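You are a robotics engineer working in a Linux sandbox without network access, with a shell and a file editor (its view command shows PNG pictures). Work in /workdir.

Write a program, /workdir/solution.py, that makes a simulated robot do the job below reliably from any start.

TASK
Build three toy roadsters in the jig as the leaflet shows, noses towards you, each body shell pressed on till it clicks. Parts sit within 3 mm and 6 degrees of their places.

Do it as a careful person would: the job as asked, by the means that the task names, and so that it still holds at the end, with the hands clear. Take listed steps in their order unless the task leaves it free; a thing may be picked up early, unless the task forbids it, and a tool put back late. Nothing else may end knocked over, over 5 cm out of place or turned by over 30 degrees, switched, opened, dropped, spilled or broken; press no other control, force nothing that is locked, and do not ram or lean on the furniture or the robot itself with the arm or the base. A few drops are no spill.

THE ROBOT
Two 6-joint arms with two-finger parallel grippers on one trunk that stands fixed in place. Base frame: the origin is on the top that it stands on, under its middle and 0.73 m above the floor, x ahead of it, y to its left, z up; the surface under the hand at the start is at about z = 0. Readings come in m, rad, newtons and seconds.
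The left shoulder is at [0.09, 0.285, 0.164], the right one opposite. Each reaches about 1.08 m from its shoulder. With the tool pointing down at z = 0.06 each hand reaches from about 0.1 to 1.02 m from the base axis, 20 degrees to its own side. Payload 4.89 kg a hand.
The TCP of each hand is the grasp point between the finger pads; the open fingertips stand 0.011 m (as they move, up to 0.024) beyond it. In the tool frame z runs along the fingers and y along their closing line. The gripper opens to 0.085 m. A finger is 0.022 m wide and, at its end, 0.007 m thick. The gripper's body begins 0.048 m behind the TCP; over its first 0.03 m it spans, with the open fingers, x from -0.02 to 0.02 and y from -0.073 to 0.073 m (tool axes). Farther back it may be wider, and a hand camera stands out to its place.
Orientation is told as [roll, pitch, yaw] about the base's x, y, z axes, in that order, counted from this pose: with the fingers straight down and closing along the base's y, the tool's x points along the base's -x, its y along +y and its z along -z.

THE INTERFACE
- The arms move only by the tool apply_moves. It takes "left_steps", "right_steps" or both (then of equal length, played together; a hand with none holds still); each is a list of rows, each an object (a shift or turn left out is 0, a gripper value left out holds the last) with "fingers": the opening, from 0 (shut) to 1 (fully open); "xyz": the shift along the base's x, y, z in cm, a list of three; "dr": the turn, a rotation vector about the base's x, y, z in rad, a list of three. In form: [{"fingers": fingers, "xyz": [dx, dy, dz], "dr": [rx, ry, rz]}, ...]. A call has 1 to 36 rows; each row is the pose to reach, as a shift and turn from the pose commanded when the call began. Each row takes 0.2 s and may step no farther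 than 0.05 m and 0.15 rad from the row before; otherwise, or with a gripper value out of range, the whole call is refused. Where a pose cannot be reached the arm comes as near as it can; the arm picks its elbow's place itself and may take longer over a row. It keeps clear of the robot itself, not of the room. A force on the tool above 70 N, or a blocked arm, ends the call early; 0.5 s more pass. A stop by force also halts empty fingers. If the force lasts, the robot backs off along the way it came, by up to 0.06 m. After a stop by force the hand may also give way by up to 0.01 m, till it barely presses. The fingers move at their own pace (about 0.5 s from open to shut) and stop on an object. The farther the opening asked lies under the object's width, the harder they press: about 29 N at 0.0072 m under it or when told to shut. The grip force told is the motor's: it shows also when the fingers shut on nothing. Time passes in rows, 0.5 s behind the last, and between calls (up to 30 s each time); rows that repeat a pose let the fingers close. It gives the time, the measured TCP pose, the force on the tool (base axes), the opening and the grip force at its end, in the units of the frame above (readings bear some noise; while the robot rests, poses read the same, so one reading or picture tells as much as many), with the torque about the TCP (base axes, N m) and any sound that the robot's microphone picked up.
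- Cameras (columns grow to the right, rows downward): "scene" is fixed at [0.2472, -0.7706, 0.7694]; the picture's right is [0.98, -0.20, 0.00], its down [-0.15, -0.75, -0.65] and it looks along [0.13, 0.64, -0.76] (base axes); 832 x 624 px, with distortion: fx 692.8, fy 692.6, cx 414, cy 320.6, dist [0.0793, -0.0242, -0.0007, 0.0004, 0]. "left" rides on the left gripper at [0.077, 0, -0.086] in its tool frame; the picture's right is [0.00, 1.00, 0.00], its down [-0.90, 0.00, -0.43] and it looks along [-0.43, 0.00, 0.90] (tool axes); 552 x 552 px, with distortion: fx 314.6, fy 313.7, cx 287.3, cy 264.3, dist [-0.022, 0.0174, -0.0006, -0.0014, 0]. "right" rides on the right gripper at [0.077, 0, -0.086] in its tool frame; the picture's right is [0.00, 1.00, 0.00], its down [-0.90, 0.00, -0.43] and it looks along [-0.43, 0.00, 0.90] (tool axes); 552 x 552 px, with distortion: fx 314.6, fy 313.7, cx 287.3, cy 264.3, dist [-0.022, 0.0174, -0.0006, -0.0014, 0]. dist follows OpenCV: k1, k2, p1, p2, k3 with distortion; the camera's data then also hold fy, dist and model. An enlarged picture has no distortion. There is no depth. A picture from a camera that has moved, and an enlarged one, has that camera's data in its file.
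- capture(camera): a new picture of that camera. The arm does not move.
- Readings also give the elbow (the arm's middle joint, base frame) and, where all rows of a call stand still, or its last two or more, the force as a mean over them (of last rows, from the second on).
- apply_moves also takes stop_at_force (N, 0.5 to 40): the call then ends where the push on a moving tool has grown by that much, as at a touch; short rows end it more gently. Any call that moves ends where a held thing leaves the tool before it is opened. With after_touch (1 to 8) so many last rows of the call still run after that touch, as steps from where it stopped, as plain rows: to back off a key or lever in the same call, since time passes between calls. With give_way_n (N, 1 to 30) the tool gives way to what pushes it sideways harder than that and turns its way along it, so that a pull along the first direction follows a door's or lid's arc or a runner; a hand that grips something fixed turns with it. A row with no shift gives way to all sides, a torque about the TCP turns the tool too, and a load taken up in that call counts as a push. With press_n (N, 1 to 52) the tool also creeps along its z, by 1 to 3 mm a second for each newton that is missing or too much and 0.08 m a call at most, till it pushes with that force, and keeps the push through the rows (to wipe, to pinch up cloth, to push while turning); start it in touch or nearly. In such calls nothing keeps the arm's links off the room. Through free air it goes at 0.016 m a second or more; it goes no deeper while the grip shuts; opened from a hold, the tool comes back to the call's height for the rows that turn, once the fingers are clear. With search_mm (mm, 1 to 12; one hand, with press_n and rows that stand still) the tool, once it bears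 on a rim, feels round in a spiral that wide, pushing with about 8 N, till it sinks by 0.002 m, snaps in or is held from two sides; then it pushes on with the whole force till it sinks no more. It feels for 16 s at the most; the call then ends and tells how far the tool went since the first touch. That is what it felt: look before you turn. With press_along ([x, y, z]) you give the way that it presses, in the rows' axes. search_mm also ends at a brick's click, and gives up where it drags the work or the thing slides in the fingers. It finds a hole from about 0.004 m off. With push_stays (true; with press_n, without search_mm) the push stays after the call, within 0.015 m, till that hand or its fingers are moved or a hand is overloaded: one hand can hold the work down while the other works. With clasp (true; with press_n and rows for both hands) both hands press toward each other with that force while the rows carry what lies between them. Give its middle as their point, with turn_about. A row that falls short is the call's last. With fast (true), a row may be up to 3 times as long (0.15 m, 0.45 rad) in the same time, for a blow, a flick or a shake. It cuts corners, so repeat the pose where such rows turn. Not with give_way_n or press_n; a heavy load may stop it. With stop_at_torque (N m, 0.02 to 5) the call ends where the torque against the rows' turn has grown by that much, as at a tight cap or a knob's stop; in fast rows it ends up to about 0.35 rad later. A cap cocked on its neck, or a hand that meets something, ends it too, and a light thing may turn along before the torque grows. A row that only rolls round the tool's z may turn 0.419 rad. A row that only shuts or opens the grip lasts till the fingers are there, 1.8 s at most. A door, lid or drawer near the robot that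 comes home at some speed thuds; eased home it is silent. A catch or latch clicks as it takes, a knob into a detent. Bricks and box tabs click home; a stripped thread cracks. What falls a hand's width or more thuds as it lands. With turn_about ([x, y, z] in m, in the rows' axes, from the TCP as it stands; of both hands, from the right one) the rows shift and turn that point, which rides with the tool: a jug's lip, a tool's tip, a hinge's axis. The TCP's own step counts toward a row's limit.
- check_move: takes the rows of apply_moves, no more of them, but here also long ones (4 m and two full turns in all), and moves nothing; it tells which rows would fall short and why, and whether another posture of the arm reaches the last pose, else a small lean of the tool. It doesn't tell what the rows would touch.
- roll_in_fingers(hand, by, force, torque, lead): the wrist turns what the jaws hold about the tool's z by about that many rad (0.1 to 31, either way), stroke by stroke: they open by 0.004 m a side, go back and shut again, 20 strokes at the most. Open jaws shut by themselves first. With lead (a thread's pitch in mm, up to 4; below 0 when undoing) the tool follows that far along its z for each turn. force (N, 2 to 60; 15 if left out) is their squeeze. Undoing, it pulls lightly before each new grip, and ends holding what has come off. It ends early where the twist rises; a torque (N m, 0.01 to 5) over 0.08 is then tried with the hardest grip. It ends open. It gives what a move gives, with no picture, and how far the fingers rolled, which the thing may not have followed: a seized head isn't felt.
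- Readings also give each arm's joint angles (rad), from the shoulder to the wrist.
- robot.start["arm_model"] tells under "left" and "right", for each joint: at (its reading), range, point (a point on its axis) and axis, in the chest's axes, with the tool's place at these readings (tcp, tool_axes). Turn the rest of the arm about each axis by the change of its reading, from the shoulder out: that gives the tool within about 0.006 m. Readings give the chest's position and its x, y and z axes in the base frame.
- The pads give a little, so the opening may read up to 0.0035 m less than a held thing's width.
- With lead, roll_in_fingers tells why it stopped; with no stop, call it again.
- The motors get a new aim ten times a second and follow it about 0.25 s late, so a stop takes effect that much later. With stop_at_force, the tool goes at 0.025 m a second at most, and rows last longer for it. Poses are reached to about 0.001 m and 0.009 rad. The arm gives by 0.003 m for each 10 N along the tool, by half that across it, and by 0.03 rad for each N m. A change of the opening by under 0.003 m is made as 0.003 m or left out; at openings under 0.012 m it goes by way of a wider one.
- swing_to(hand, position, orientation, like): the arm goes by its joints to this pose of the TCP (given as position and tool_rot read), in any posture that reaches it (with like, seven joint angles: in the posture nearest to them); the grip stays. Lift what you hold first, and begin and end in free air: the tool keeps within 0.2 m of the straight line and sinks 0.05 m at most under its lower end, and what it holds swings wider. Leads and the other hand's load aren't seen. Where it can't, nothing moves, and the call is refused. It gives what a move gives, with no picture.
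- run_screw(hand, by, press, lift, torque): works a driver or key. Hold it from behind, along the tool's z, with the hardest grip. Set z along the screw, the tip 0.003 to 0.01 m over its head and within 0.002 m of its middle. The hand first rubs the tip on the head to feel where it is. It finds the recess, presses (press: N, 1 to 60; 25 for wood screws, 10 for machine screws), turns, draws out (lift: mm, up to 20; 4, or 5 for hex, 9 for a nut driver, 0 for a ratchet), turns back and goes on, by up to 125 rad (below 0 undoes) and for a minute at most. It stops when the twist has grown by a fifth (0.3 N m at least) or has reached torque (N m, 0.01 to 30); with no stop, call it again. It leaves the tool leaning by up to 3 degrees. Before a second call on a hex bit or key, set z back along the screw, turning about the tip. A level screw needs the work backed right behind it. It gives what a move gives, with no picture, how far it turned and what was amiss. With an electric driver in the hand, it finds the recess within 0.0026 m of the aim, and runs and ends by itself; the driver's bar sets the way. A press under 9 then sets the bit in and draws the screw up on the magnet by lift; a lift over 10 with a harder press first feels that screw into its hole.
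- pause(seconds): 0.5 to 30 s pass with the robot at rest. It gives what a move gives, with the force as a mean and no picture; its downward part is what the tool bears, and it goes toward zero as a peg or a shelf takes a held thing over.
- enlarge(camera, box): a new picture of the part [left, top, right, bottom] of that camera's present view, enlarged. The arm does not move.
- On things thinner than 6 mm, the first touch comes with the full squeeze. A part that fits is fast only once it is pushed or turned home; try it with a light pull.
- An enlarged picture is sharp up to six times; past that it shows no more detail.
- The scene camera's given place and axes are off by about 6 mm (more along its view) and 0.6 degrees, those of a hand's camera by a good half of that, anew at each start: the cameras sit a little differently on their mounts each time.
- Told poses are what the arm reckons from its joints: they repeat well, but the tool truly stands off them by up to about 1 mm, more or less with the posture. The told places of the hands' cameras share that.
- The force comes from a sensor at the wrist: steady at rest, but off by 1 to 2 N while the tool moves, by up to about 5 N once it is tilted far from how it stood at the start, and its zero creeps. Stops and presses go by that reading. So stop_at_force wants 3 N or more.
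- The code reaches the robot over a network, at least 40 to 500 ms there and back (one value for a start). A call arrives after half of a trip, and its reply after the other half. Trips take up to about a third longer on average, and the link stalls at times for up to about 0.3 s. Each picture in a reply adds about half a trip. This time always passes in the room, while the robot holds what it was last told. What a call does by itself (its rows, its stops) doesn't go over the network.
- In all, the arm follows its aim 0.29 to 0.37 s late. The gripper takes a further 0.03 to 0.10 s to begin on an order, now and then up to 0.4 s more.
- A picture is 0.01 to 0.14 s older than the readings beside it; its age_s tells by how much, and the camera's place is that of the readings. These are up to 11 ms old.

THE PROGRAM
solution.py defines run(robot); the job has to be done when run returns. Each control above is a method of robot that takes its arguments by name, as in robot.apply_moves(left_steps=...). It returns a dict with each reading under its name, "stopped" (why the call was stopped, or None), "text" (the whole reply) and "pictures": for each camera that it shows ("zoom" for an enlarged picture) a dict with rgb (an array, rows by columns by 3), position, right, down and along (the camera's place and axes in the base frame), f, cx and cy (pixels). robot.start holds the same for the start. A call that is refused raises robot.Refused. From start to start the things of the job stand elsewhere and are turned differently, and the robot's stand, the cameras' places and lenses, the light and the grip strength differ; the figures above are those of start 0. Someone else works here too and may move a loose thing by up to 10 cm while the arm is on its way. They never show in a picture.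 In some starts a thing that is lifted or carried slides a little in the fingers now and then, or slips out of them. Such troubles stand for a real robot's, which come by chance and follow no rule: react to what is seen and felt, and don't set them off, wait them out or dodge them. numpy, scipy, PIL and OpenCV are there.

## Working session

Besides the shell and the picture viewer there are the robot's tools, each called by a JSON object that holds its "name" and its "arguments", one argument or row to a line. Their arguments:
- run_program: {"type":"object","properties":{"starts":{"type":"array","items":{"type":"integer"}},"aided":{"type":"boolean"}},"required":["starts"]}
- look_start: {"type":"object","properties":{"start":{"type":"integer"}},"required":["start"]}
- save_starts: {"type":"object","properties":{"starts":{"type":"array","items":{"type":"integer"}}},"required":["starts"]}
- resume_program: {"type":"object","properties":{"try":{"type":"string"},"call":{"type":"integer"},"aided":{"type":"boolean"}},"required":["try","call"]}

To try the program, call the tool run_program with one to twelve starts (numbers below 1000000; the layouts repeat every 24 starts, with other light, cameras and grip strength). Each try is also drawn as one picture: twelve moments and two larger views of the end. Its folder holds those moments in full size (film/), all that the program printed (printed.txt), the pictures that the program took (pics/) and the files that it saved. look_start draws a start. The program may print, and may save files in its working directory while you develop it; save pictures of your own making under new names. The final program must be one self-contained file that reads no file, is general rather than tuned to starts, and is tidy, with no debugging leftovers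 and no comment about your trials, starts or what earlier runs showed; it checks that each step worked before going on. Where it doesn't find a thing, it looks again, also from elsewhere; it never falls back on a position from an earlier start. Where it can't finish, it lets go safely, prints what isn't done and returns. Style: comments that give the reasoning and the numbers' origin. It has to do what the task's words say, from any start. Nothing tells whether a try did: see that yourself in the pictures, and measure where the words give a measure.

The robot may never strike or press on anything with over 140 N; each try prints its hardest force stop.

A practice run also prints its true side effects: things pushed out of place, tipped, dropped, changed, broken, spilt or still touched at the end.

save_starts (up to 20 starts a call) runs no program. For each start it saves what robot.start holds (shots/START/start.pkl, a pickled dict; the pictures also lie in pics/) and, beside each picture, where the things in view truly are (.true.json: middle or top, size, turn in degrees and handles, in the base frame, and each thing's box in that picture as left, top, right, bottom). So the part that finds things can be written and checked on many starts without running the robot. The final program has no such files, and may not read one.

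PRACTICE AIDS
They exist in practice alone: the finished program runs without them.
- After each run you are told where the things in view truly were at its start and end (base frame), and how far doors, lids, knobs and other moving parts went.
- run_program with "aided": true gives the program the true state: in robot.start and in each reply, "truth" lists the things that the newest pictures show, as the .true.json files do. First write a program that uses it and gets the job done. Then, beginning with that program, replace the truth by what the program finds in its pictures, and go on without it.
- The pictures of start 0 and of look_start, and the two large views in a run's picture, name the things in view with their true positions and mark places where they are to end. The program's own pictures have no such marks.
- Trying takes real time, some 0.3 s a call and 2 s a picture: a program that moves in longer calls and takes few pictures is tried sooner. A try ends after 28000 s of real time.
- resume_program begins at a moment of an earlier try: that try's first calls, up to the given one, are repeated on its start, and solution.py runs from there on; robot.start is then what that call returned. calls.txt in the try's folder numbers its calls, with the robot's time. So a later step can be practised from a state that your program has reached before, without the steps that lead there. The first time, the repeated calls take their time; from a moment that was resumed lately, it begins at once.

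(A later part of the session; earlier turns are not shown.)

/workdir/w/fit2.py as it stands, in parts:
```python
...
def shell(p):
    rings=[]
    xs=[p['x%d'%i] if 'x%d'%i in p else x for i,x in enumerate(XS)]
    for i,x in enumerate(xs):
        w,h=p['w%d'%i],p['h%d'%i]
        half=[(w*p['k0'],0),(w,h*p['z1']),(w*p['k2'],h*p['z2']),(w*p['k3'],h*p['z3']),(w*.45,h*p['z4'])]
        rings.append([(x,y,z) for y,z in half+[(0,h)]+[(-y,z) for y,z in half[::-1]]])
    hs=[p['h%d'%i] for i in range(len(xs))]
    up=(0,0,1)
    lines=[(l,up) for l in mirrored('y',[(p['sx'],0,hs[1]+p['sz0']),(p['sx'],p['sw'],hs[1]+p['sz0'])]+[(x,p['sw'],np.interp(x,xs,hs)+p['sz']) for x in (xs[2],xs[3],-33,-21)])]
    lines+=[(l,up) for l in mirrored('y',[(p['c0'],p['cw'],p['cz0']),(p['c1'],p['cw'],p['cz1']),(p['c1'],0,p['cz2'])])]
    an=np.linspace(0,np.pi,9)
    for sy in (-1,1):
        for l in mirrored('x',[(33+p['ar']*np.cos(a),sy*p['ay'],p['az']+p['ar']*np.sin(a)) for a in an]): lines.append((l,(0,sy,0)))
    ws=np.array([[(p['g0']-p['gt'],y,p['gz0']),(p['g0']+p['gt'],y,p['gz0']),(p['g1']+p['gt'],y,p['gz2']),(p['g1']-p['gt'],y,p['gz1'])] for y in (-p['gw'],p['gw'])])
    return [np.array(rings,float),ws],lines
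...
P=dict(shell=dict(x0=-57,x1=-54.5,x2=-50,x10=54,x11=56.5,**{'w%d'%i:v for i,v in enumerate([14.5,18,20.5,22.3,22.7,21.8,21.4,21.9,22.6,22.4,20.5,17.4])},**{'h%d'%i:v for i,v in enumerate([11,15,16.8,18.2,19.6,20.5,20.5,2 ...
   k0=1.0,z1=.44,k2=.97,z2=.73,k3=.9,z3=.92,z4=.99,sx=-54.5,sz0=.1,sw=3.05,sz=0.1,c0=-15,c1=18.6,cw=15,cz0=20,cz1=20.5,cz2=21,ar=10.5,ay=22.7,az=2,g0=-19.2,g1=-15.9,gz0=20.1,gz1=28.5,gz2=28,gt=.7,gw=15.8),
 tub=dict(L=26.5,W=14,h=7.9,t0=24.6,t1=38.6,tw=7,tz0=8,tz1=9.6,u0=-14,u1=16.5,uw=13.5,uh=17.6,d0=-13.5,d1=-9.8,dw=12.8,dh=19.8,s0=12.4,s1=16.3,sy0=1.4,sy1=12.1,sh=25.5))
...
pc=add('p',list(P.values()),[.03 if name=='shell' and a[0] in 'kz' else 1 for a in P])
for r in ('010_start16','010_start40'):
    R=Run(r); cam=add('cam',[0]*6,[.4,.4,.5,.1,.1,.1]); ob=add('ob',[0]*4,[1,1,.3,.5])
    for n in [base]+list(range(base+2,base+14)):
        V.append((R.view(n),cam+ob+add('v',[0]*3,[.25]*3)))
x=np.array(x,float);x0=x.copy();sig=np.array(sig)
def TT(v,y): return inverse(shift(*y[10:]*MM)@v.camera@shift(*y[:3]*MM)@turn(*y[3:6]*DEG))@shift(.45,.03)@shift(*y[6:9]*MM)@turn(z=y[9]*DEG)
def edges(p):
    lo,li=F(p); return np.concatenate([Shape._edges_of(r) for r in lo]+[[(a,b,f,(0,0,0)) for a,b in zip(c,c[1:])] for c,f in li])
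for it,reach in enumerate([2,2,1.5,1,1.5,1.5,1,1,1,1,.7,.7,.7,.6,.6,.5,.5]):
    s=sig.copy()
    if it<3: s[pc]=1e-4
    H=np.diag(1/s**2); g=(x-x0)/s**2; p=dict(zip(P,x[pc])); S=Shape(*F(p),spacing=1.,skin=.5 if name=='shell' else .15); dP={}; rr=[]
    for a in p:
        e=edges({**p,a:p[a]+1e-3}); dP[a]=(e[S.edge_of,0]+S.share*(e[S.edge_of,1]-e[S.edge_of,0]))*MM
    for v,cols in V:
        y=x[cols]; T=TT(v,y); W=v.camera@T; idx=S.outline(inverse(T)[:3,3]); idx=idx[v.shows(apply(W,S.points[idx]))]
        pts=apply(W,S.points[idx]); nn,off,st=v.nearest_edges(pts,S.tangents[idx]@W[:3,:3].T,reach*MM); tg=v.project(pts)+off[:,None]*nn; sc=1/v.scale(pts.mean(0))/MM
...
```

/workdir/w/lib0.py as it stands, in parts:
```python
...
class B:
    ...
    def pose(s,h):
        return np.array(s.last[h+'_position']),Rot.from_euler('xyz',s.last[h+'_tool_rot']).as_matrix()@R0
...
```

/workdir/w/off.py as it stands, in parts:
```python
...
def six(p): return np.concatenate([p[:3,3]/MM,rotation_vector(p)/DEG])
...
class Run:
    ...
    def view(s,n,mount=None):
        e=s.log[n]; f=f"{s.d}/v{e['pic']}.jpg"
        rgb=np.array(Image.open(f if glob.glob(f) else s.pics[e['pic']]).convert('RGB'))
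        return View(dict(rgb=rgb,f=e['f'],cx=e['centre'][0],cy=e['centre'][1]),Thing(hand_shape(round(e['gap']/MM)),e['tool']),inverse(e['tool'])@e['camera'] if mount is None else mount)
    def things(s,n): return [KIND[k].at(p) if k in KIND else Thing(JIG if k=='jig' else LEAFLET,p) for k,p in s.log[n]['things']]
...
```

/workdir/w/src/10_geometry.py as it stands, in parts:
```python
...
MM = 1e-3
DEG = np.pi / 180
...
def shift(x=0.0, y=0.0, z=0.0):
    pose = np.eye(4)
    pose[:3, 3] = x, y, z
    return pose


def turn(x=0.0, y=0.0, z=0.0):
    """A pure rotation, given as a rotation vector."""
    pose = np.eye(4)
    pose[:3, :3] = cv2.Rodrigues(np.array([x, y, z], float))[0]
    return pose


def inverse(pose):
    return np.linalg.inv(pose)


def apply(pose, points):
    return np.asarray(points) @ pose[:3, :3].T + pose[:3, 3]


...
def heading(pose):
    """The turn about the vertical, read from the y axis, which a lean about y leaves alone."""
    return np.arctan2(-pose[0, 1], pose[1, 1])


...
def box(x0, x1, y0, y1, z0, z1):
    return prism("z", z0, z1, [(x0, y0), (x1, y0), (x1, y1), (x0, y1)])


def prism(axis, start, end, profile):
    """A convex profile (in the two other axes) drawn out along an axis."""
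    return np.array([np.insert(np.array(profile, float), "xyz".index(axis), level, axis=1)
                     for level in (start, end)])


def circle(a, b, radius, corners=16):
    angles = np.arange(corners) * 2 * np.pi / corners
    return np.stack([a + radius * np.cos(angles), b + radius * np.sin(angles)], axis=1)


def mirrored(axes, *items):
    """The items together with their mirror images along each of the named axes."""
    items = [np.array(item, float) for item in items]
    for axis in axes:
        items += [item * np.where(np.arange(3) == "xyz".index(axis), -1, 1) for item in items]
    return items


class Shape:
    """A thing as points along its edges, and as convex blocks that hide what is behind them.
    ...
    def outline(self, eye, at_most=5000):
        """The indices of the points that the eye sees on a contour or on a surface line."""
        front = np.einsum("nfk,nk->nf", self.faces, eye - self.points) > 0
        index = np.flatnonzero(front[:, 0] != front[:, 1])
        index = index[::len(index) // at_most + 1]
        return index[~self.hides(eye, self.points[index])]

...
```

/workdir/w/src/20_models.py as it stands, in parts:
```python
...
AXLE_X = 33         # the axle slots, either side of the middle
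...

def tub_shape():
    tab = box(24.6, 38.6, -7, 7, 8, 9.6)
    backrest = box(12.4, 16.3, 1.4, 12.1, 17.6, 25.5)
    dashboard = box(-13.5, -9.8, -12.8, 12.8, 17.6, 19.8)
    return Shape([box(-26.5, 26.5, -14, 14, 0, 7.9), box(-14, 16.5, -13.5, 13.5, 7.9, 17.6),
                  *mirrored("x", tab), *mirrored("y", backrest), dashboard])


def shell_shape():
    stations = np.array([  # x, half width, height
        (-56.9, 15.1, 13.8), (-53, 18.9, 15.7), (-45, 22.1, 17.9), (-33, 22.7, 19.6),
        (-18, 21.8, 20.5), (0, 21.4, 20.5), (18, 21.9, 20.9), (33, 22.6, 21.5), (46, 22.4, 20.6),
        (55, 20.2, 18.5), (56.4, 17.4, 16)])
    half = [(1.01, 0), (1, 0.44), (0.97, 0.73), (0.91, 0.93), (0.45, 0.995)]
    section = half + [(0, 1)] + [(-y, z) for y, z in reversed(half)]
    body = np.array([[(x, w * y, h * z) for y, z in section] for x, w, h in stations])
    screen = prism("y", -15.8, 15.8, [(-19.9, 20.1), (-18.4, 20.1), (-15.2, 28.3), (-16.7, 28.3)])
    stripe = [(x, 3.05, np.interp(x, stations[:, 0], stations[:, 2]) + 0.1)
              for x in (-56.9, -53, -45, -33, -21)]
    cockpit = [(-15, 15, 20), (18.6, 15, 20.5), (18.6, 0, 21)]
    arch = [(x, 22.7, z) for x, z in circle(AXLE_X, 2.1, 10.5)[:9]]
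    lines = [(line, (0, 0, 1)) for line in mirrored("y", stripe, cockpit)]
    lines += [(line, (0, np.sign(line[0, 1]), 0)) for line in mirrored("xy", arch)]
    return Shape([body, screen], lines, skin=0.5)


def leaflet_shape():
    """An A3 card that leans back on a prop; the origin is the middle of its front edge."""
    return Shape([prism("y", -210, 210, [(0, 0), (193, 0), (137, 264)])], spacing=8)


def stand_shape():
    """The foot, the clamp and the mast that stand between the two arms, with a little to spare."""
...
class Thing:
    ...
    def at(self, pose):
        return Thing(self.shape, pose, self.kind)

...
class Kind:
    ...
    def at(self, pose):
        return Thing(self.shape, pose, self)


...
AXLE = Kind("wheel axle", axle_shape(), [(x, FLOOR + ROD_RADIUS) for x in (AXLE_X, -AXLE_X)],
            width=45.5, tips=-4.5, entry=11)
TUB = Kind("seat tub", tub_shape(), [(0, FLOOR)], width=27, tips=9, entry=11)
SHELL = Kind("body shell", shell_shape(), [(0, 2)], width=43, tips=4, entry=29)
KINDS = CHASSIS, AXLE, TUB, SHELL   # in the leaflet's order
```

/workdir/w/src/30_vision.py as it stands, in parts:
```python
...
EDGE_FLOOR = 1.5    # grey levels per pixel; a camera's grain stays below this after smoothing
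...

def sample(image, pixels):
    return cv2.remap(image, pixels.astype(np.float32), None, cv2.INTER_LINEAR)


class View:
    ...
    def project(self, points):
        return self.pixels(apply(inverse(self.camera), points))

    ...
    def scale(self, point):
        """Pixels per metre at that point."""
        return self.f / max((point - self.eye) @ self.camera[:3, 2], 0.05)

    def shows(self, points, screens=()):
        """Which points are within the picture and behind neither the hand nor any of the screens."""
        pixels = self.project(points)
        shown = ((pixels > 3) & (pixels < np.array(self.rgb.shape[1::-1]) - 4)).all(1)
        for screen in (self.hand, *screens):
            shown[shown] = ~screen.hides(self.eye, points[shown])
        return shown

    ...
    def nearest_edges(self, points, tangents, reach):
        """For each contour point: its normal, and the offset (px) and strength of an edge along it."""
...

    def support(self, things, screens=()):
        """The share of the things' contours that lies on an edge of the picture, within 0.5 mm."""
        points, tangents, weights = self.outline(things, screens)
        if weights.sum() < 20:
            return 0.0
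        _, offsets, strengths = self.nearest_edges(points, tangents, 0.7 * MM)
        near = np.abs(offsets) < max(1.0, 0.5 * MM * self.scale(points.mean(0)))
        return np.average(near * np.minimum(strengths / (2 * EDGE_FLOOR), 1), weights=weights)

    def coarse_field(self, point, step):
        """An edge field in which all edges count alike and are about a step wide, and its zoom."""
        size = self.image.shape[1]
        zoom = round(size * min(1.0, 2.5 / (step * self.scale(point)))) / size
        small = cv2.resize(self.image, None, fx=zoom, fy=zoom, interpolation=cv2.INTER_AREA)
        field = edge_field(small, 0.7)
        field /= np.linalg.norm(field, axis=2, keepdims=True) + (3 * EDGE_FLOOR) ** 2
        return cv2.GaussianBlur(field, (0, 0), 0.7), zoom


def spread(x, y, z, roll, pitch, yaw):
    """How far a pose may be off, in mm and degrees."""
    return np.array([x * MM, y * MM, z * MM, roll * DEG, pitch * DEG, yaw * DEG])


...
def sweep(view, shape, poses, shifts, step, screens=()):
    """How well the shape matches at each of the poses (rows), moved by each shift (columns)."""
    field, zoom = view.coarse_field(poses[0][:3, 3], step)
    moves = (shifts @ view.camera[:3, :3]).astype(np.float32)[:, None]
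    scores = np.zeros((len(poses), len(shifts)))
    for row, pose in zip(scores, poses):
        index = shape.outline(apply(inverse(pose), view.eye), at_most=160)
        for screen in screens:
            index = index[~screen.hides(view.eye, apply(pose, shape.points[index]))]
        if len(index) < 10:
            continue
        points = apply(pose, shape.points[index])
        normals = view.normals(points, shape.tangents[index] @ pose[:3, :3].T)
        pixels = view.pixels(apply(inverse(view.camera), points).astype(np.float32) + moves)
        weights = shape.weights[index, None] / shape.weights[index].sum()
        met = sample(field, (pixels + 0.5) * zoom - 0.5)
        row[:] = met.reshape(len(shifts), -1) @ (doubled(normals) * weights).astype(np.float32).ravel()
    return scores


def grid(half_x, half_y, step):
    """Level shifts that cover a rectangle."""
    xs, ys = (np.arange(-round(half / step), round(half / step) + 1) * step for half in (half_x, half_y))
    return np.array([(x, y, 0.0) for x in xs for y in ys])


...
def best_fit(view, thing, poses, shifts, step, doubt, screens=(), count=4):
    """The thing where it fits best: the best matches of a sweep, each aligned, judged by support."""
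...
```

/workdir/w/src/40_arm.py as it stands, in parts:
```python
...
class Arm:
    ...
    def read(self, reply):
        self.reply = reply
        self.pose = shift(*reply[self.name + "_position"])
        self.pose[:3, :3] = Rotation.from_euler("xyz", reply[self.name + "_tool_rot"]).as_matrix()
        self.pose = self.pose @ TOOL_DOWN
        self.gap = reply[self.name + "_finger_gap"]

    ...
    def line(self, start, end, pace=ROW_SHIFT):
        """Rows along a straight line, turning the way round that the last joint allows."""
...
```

View /workdir/w/a.png

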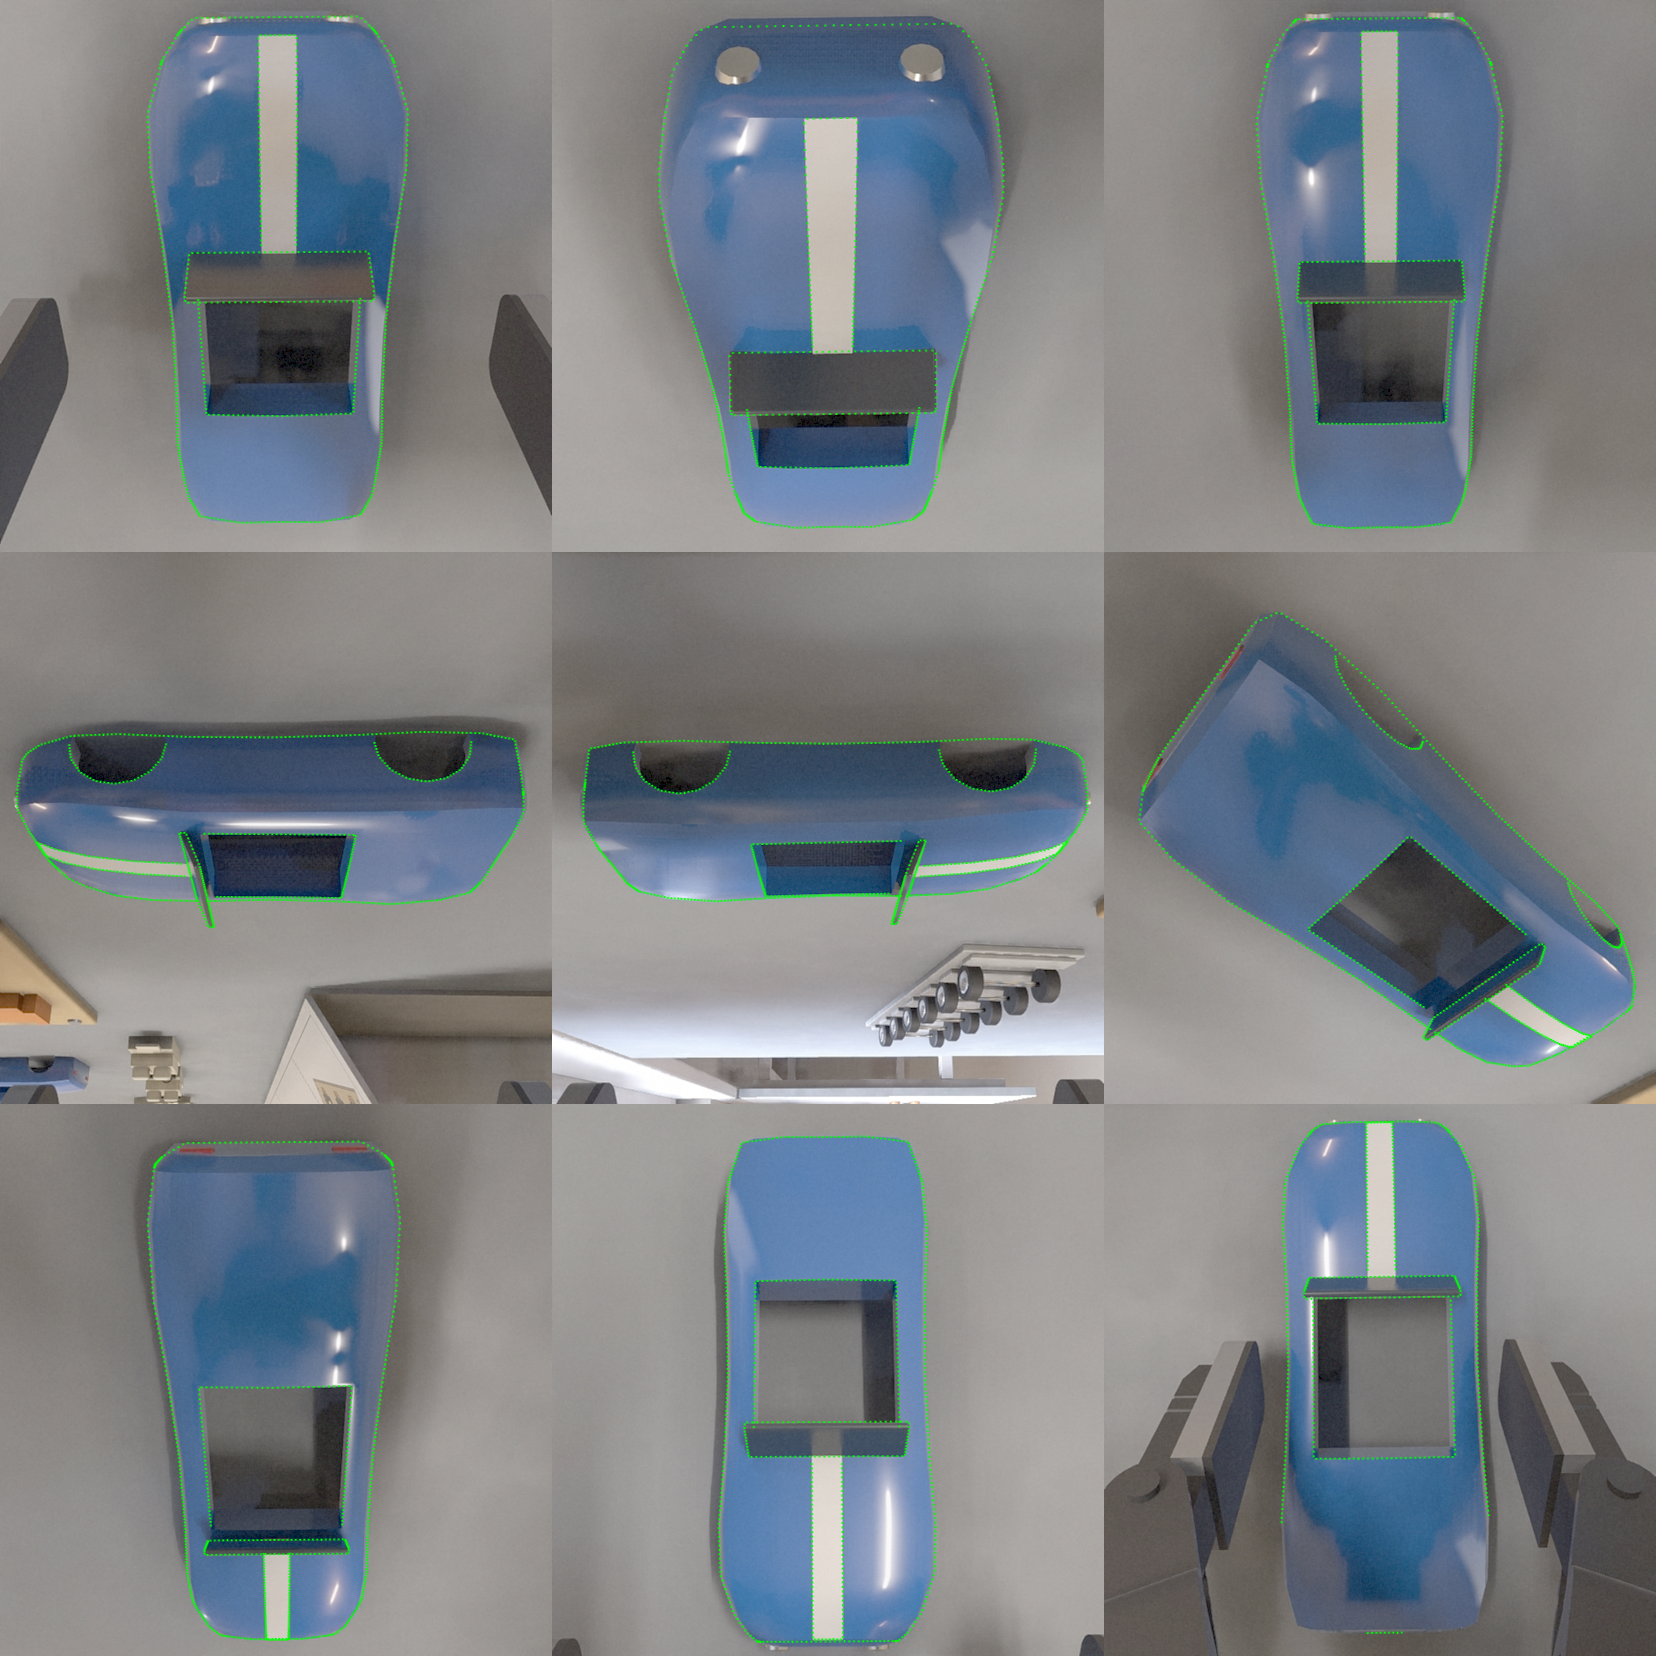

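```bash
cd /workdir; python3 - <<'E'
s=open('w/fit2.py').read()
s=s.replace("rings.append([(x,y,z) for","rings.append([(x-p.get('n%d'%i,0)*(1-z/h),y,z) for").replace("x0=-57,","x0=-56.6,n0=1.3,n1=1.,n11=0.,").replace("sx=-54.5,sz0=.1","sx=-56.5,sz0=-.6").replace("[11,15,","[13.5,15,")
s+='''
for r in ('010_start16','010_start40'):
  R=Run(r)
  for n in (10,12,18,31,33):
    v=R.view(n); base=R.things(n)[0].pose; base=shift(*base[:2,3])@turn(z=heading(base)); y=np.array([0,0,0,0,0,-4.*(n in (12,33)),0,0]); y0=y.copy(); sg=np.array([2,1,.4,1,3,3,3,3])
    def pts(y):
        q=S.points*(1+y[4:7]/100); q[:,1]*=1+y[7]/100*(S.points[:,0]/.057)**2
        return apply(base@shift(*y[:3]*MM)@turn(z=y[3]*DEG),q)
    for reach in (2,2,1.5,1,1,.7,.5,.5):
        idx=S.outline(apply(inverse(base),v.eye)); idx=idx[v.shows(pts(y)[idx])]; q=pts(y)[idx]
        nn,off,st=v.nearest_edges(q,S.tangents[idx]@base[:3,:3].T,reach*MM); sc=1/v.scale(q.mean(0))/MM
        J=np.array([((v.project(pts(y+1e-2*e)[idx])-v.project(q))*nn).sum(1)*sc/1e-2 for e in np.eye(8)]).T; rs=-off*sc
        w=np.minimum(1,st/5)/(1+(rs/(reach*.25))**2)/(.5*max(1,reach))**2
        y-=np.linalg.solve(J.T@(J*w[:,None])+np.diag(sg**-2.),J.T@(w*rs)+(y-y0)/sg**2)
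    print(r,n,R.log[n]['gap'],y,np.median(abs(rs[st>0])).round(3))
'''
open('w/fit2.py','w').write(s)
E
python3 w/fit2.py shell
```

```text
0.04357548379390353 x0=-56.67 n0=1.33 n1=0.08 n11=0.51 x1=-54.38 x2=-50.89 x10=54.02 x11=56.55 w0=14.50 w1=17.76 w2=20.05 w3=22.75 w4=23.15 w5=22.15 w6=21.77 w7=22.29 w8=23.16 w9=22.64 w10=20.56 w11=15.76 h0=13.90 h1=14.91 h2=16.04 h3=17.83 h4=19.18 h5=20.19 h6=20.10 h7=20.53 h8=21.14 h9=20.20 h10=18.95 h11=15.19 k0=1.00 z1=0.44 k2=0.98 z2=0.70 k3=0.91 z3=0.92 z4=1.00 sx=-56.54 sz0=-0.74 sw=3.05 sz=0.46 c0=-15.00 c1=18.46 cw=14.94 cz0=19.96 cz1=20.56 cz2=21.11 ar=10.54 ay=22.60 az=2.07 g0=-19.19 g1=-15.86 gz0=20.26 gz1=28.42 gz2=28.43 gt=0.69 gw=15.80
[-0.11 -0.56 -0.16 -0.17 -0.04  0.15 -0.98  0.37 -0.1   0.23] [-0.2   0.17 -0.25  0.06  0.05 -0.14 -0.97 -0.15  0.49 -0.36] [0.1  0.11 0.11]
010_start16 10 0.0552 [ 0.02  0.3  -0.03  0.22 -0.45 -0.94 -2.08 -0.5 ] 0.127
010_start16 12 0.0415 [-0.46  0.37  0.    0.23 -0.55 -4.7   2.1  -0.06] 0.036
010_start16 18 0.0852 [-0.05  0.47 -0.08  0.4  -0.48 -1.74 -2.86  2.89] 0.094
010_start16 31 0.0552 [-0.36  0.73 -0.01  0.61 -0.22 -0.05 -0.37 -0.65] 0.035
010_start16 33 0.0415 [-0.98  0.31 -0.01  0.44 -0.25 -5.08  0.41 -0.46] 0.063
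010_start40 10 0.0551 [-0.26  0.31 -0.02  0.22  0.04 -1.18 -0.01  0.13] 0.084
010_start40 12 0.042 [-0.81  0.08 -0.02 -0.7   0.22 -3.75 -0.32 -0.96] 0.037
010_start40 18 0.0853 [-0.5  -0.07 -0.03 -0.6   0.57 -0.8  -0.57  1.96] 0.12
010_start40 31 0.0551 [-1.06 -0.47  0.02 -0.58  0.55  0.58  0.41 -1.07] 0.033
010_start40 33 0.042 [-1.4  -0.05  0.02 -0.59  0.53 -3.4   0.64 -1.12] 0.044
```

```bash
cd /workdir; python3 - <<'E'
p='w/src/20_models.py'; s=open(p).read()
a=s.index('def tub_shape'); b=s.index('def leaflet_shape')
s=s[:a]+'''def tub_shape():
    tab = box(24.4, 38.5, -7, 7, 8.1, 9.6)
    backrest = box(12.1, 16.1, 1.7, 12, 17.7, 25.1)
    dashboard = box(-13.4, -9.8, -12.7, 12.7, 17.7, 20.1)
    return Shape([box(-26.3, 26.3, -14, 14, 0, 8.4), box(-13.8, 16.5, -13.5, 13.5, 8.4, 17.7),
                  *mirrored("x", tab), *mirrored("y", backrest), dashboard])


@functools.cache
def shell_shape(squeeze=1.0):
    """The hollow shell gives in a grip: all of it narrows, by the factor `squeeze`."""
    stations = np.array([  # x, half width, height, and how far the foot lies ahead of the top
        (-56.7, 14.5, 13.9, 1.3), (-54.4, 17.8, 14.9, 0), (-50.9, 20.1, 16, 0), (-43, 22.75, 17.8, 0),
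        (-33, 23.15, 19.2, 0), (-18, 22.15, 20.2, 0), (0, 21.8, 20.1, 0), (18, 22.3, 20.5, 0),
        (33, 23.15, 21.1, 0), (46, 22.65, 20.2, 0), (54, 20.6, 18.9, 0), (56.5, 15.8, 15.2, 0.5)])
    half = [(1, 0), (0.998, 0.44), (0.98, 0.7), (0.91, 0.92), (0.45, 0.998)]
    section = half + [(0, 1)] + [(-y, z) for y, z in reversed(half)]
    body = np.array([[(x - ahead * (1 - z), width * y, height * z) for y, z in section]
                     for x, width, height, ahead in stations])
    screen = prism("y", -15.8, 15.8, [(-19.9, 20.25), (-18.5, 20.25), (-15.2, 28.4), (-16.55, 28.4)])
    stripe = [(-56.5, 0, 14.2), (-56.5, 3.05, 14.2), (-50.9, 3.05, 16.5), (-43, 3.05, 18.3),
              (-33, 3.05, 19.6), (-21, 3.05, 20.4)]
    cockpit = [(-15, 15, 20), (18.5, 15, 20.55), (18.5, 0, 21.1)]
    arch = [(x, 23, z) for x, z in circle(AXLE_X, 2.1, 10.5)[:9]]
    lines = [(line, (0, 0, 1)) for line in mirrored("y", stripe, cockpit)]
    lines += [(line, (0, np.sign(line[0, 1]), 0)) for line in mirrored("xy", arch)]
    scale = (1, squeeze, 1)
    return Shape([body * scale, screen * scale], [(line * scale, facing) for line, facing in lines],
                 skin=0.5)


'''+s[b:]
s=s.replace("width=43, tips=4","width=43.6, tips=4")
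open(p,'w').write(s)
p='w/src/30_vision.py'; s=open(p).read()
a=s.index('    def support('); b=s.index('    def coarse_field')
s=s[:a]+'''    def support(self, things, screens=()):
        """The share of the things' contours that lies on an edge of the picture, to 0.3 mm or a pixel."""
        points, tangents, weights = self.outline(things, screens)
        if weights.sum() < 20:
            return 0.0
        normals, offsets, strengths = self.nearest_edges(points, tangents, 0.7 * MM)
        near = np.exp(-0.5 * (offsets / max(0.9, 0.3 * MM * self.scale(points.mean(0)))) ** 2)
        return np.average(near * np.minimum(strengths / (2 * EDGE_FLOOR), 1),
                          weights=balanced(normals, weights))

'''+s[b:]
s=s.replace('''def sample(''','''def balanced(normals, weights):
    """Weights that sum to 1 and give all directions an equal say.

    A long part's sides match wherever it is along them; its few cross edges must count as much.
    """
    moments = normals.T @ (normals * weights[:, None]) / weights.sum() + 0.02 * np.eye(2)
    weights = weights * np.einsum("ni,ij,nj->n", normals, np.linalg.inv(moments), normals)
    return weights / weights.sum()


def sample(''',1)
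s=s.replace("weights = shape.weights[index, None] / shape.weights[index].sum()","weights = balanced(normals, shape.weights[index])[:, None]")
open(p,'w').write(s)
E
cat > w/t6.py <<'E'
exec(open('/workdir/w/off.py').read().split("if __name__")[0])
rng=np.random.default_rng(0)
def fit(view,part,count=8):
    pitches = (0,) if part.kind is AXLE else range(-30, 31, 2)
    poses = [part.pose @ turn(y=pitch * DEG) for pitch in pitches]
    shifts = grid(0.012, 0.008, .8*MM)[:, [0, 2, 1]] @ part.pose[:3, :3].T
    doubt = spread(3, 0.5, 3, 0.7, 0.01 if part.kind is AXLE else 4, 0.7)
    return best_fit(view, part, poses, shifts, .8*MM, doubt,count=count)
for r in ('010_start16','010_start40','009_start0','009_start16'):
    R=Run(r); seen=collections.Counter()
    for n,e in enumerate(R.log):
        if 'pic' in e and e['tag'] in ('closed','carried','lean closed','lean carried','over'):
            v=R.view(n); p=R.things(n)[0]; seen[p.kind]+=1
            if r<'010' and (seen[p.kind]>6 or seen[p.kind]%2): continue
            if p.kind is SHELL: p.shape=shell_shape(round(e['gap']/p.kind.width,2))
            out=[]; t=time.time()
            for k in range(2):
                q=p.at(p.pose@shift(rng.uniform(-.007,.007),0,rng.uniform(-.004,.004))@turn(y=0 if p.kind is AXLE else rng.uniform(-15,15)*DEG))
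                f=fit(v,q); d=six(inverse(p.pose)@f.pose); out.append('%.2f [%5.2f %5.2f %5.1f]'%(f.merit,d[0],d[2],d[4]))
            print(r,n,p.kind.name[-5:],e['tag'],'%.2f'%v.support([p]),*out,'%.1fs'%((time.time()-t)/2))
E
python3 w/t6.py
```

```text
010_start16 12 shell closed 0.57 0.85 [-0.35  1.28   0.0] 0.85 [-0.35  1.28   0.0] 0.3s
010_start16 16 shell carried 0.55 0.85 [-0.35  1.26  -0.0] 0.85 [-0.27  1.17  -0.1] 0.3s
010_start16 33 shell lean closed 0.38 0.88 [-0.94  0.10  -0.1] 0.88 [-0.94  0.10  -0.1] 0.2s
010_start16 37 shell lean carried 0.37 0.88 [-0.93  0.03  -0.1] 0.88 [-0.93  0.04  -0.1] 0.2s
010_start16 42 t tub closed 0.61 0.87 [ 0.28  0.14  -0.2] 0.87 [ 0.26  0.17  -0.2] 0.2s
010_start16 46 t tub carried 0.63 0.86 [ 0.32 -0.02  -0.0] 0.86 [ 0.34 -0.06  -0.0] 0.2s
010_start16 63 t tub lean closed 0.70 0.84 [-0.05 -0.36   0.4] 0.84 [-0.05 -0.39   0.4] 0.2s
010_start16 67 t tub lean carried 0.68 0.82 [ 0.02 -0.41   0.3] 0.82 [-0.02 -0.29   0.5] 0.2s
010_start40 12 shell closed 0.51 0.88 [-0.89  0.81  -0.2] 0.88 [-0.88  0.80  -0.2] 0.3s
010_start40 16 shell carried 0.54 0.84 [-0.86  0.79  -0.2] 0.85 [-0.84  0.76  -0.3] 0.3s
010_start40 33 shell lean closed 0.32 0.91 [-1.42  0.69  -0.1] 0.91 [-1.42  0.71  -0.2] 0.3s
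010_start40 37 shell lean carried 0.32 0.89 [-1.41  0.74  -0.2] 0.88 [-1.41  0.78  -0.2] 0.3s
010_start40 42 t tub closed 0.80 0.86 [-0.29  0.64  -0.1] 0.86 [-0.30  0.64  -0.1] 0.2s
010_start40 46 t tub carried 0.81 0.84 [-0.37  0.49   0.3] 0.84 [-0.42  0.20   1.0] 0.2s
010_start40 63 t tub lean closed 0.49 0.85 [-1.05 -0.33  -0.0] 0.85 [-1.06 -0.38  -0.0] 0.2s
010_start40 67 t tub lean carried 0.53 0.83 [-0.98 -0.21   0.3] 0.83 [-0.98 -0.21   0.3] 0.2s
009_start0 23 assis over 0.83 0.84 [-0.11  0.22   0.2] 0.83 [-0.09  0.17   0.2] 0.3s
009_start0 33 assis over 0.77 0.77 [-0.00  0.00   0.0] 0.77 [-0.02  0.05   0.0] 0.3s
009_start0 51 assis over 0.80 0.80 [-0.09 -0.11   0.1] 0.80 [ 0.01  0.01  -0.0] 0.3s
009_start0 65  axle over 0.85 0.85 [-0.03  0.03   0.0] 0.85 [-0.04  0.05   0.0] 0.1s
009_start0 79  axle over 0.84 0.86 [ 0.31 -0.41  -0.0] 0.86 [ 0.34 -0.45  -0.0] 0.1s
009_start0 92  axle over 0.81 0.81 [ 0.13 -0.20   0.0] 0.81 [ 0.07 -0.14   0.0] 0.1s
009_start0 149 t tub over 0.82 0.84 [-0.06 -0.02  -0.3] 0.84 [-0.07 -0.03  -0.3] 0.2s
009_start0 157 t tub over 0.79 0.84 [ 0.00 -0.30  -0.2] 0.84 [-0.33 -0.56   1.0] 0.2s
009_start0 165 t tub over 0.78 0.81 [ 0.02 -0.45  -0.0] 0.83 [-0.28 -0.64   1.1] 0.2s
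009_start0 215 shell over 0.70 0.82 [-1.25  1.22   0.2] 0.82 [-1.32  1.35   0.4] 0.3s
009_start0 227 shell over 0.68 0.79 [-0.76  1.31   0.2] 0.79 [-0.79  1.35   0.2] 0.3s
009_start0 239 shell over 0.52 0.79 [ 2.90  3.28  -1.2] 0.79 [ 2.90  3.28  -1.2] 0.3s
009_start16 23 assis over 0.80 0.80 [-0.03  0.06   0.1] 0.80 [-0.02  0.04   0.0] 0.3s
009_start16 39 assis over 0.80 0.80 [-0.00 -0.02  -0.1] 0.80 [-0.01 -0.04  -0.1] 0.3s
009_start16 58 assis over 0.82 0.82 [ 0.11 -0.15  -0.2] 0.82 [ 0.11 -0.15  -0.2] 0.3s
009_start16 68  axle over 0.83 0.82 [-0.16  0.21   0.0] 0.82 [-0.11  0.14   0.0] 0.1s
009_start16 78  axle over 0.86 0.86 [-0.06  0.08   0.0] 0.86 [ 0.28 -0.37   0.0] 0.1s
009_start16 88  axle over 0.81 0.80 [-0.20  0.25   0.0] 0.81 [-0.13  0.16   0.0] 0.1s
009_start16 128 t tub over 0.80 0.86 [-0.13 -0.07  -0.2] 0.86 [-0.14 -0.09  -0.1] 0.2s
009_start16 138 t tub over 0.77 0.84 [ 0.05  0.80  -1.9] 0.85 [-0.00  0.93  -2.0] 0.2s
009_start16 148 t tub over 0.80 0.85 [-0.19 -0.03  -0.1] 0.86 [-0.19 -0.14   0.1] 0.2s
009_start16 174 shell over 0.48 0.85 [-1.17  4.61  -3.6] 0.85 [-1.18  4.62  -3.6] 0.3s
009_start16 186 shell over 0.65 0.87 [-1.92  2.17   0.7] 0.86 [-1.93  2.17   0.7] 0.3s
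009_start16 200 shell over 0.49 0.73 [-0.08  3.42  -3.9] 0.81 [ 1.01  5.56  -4.8] 0.3s
```

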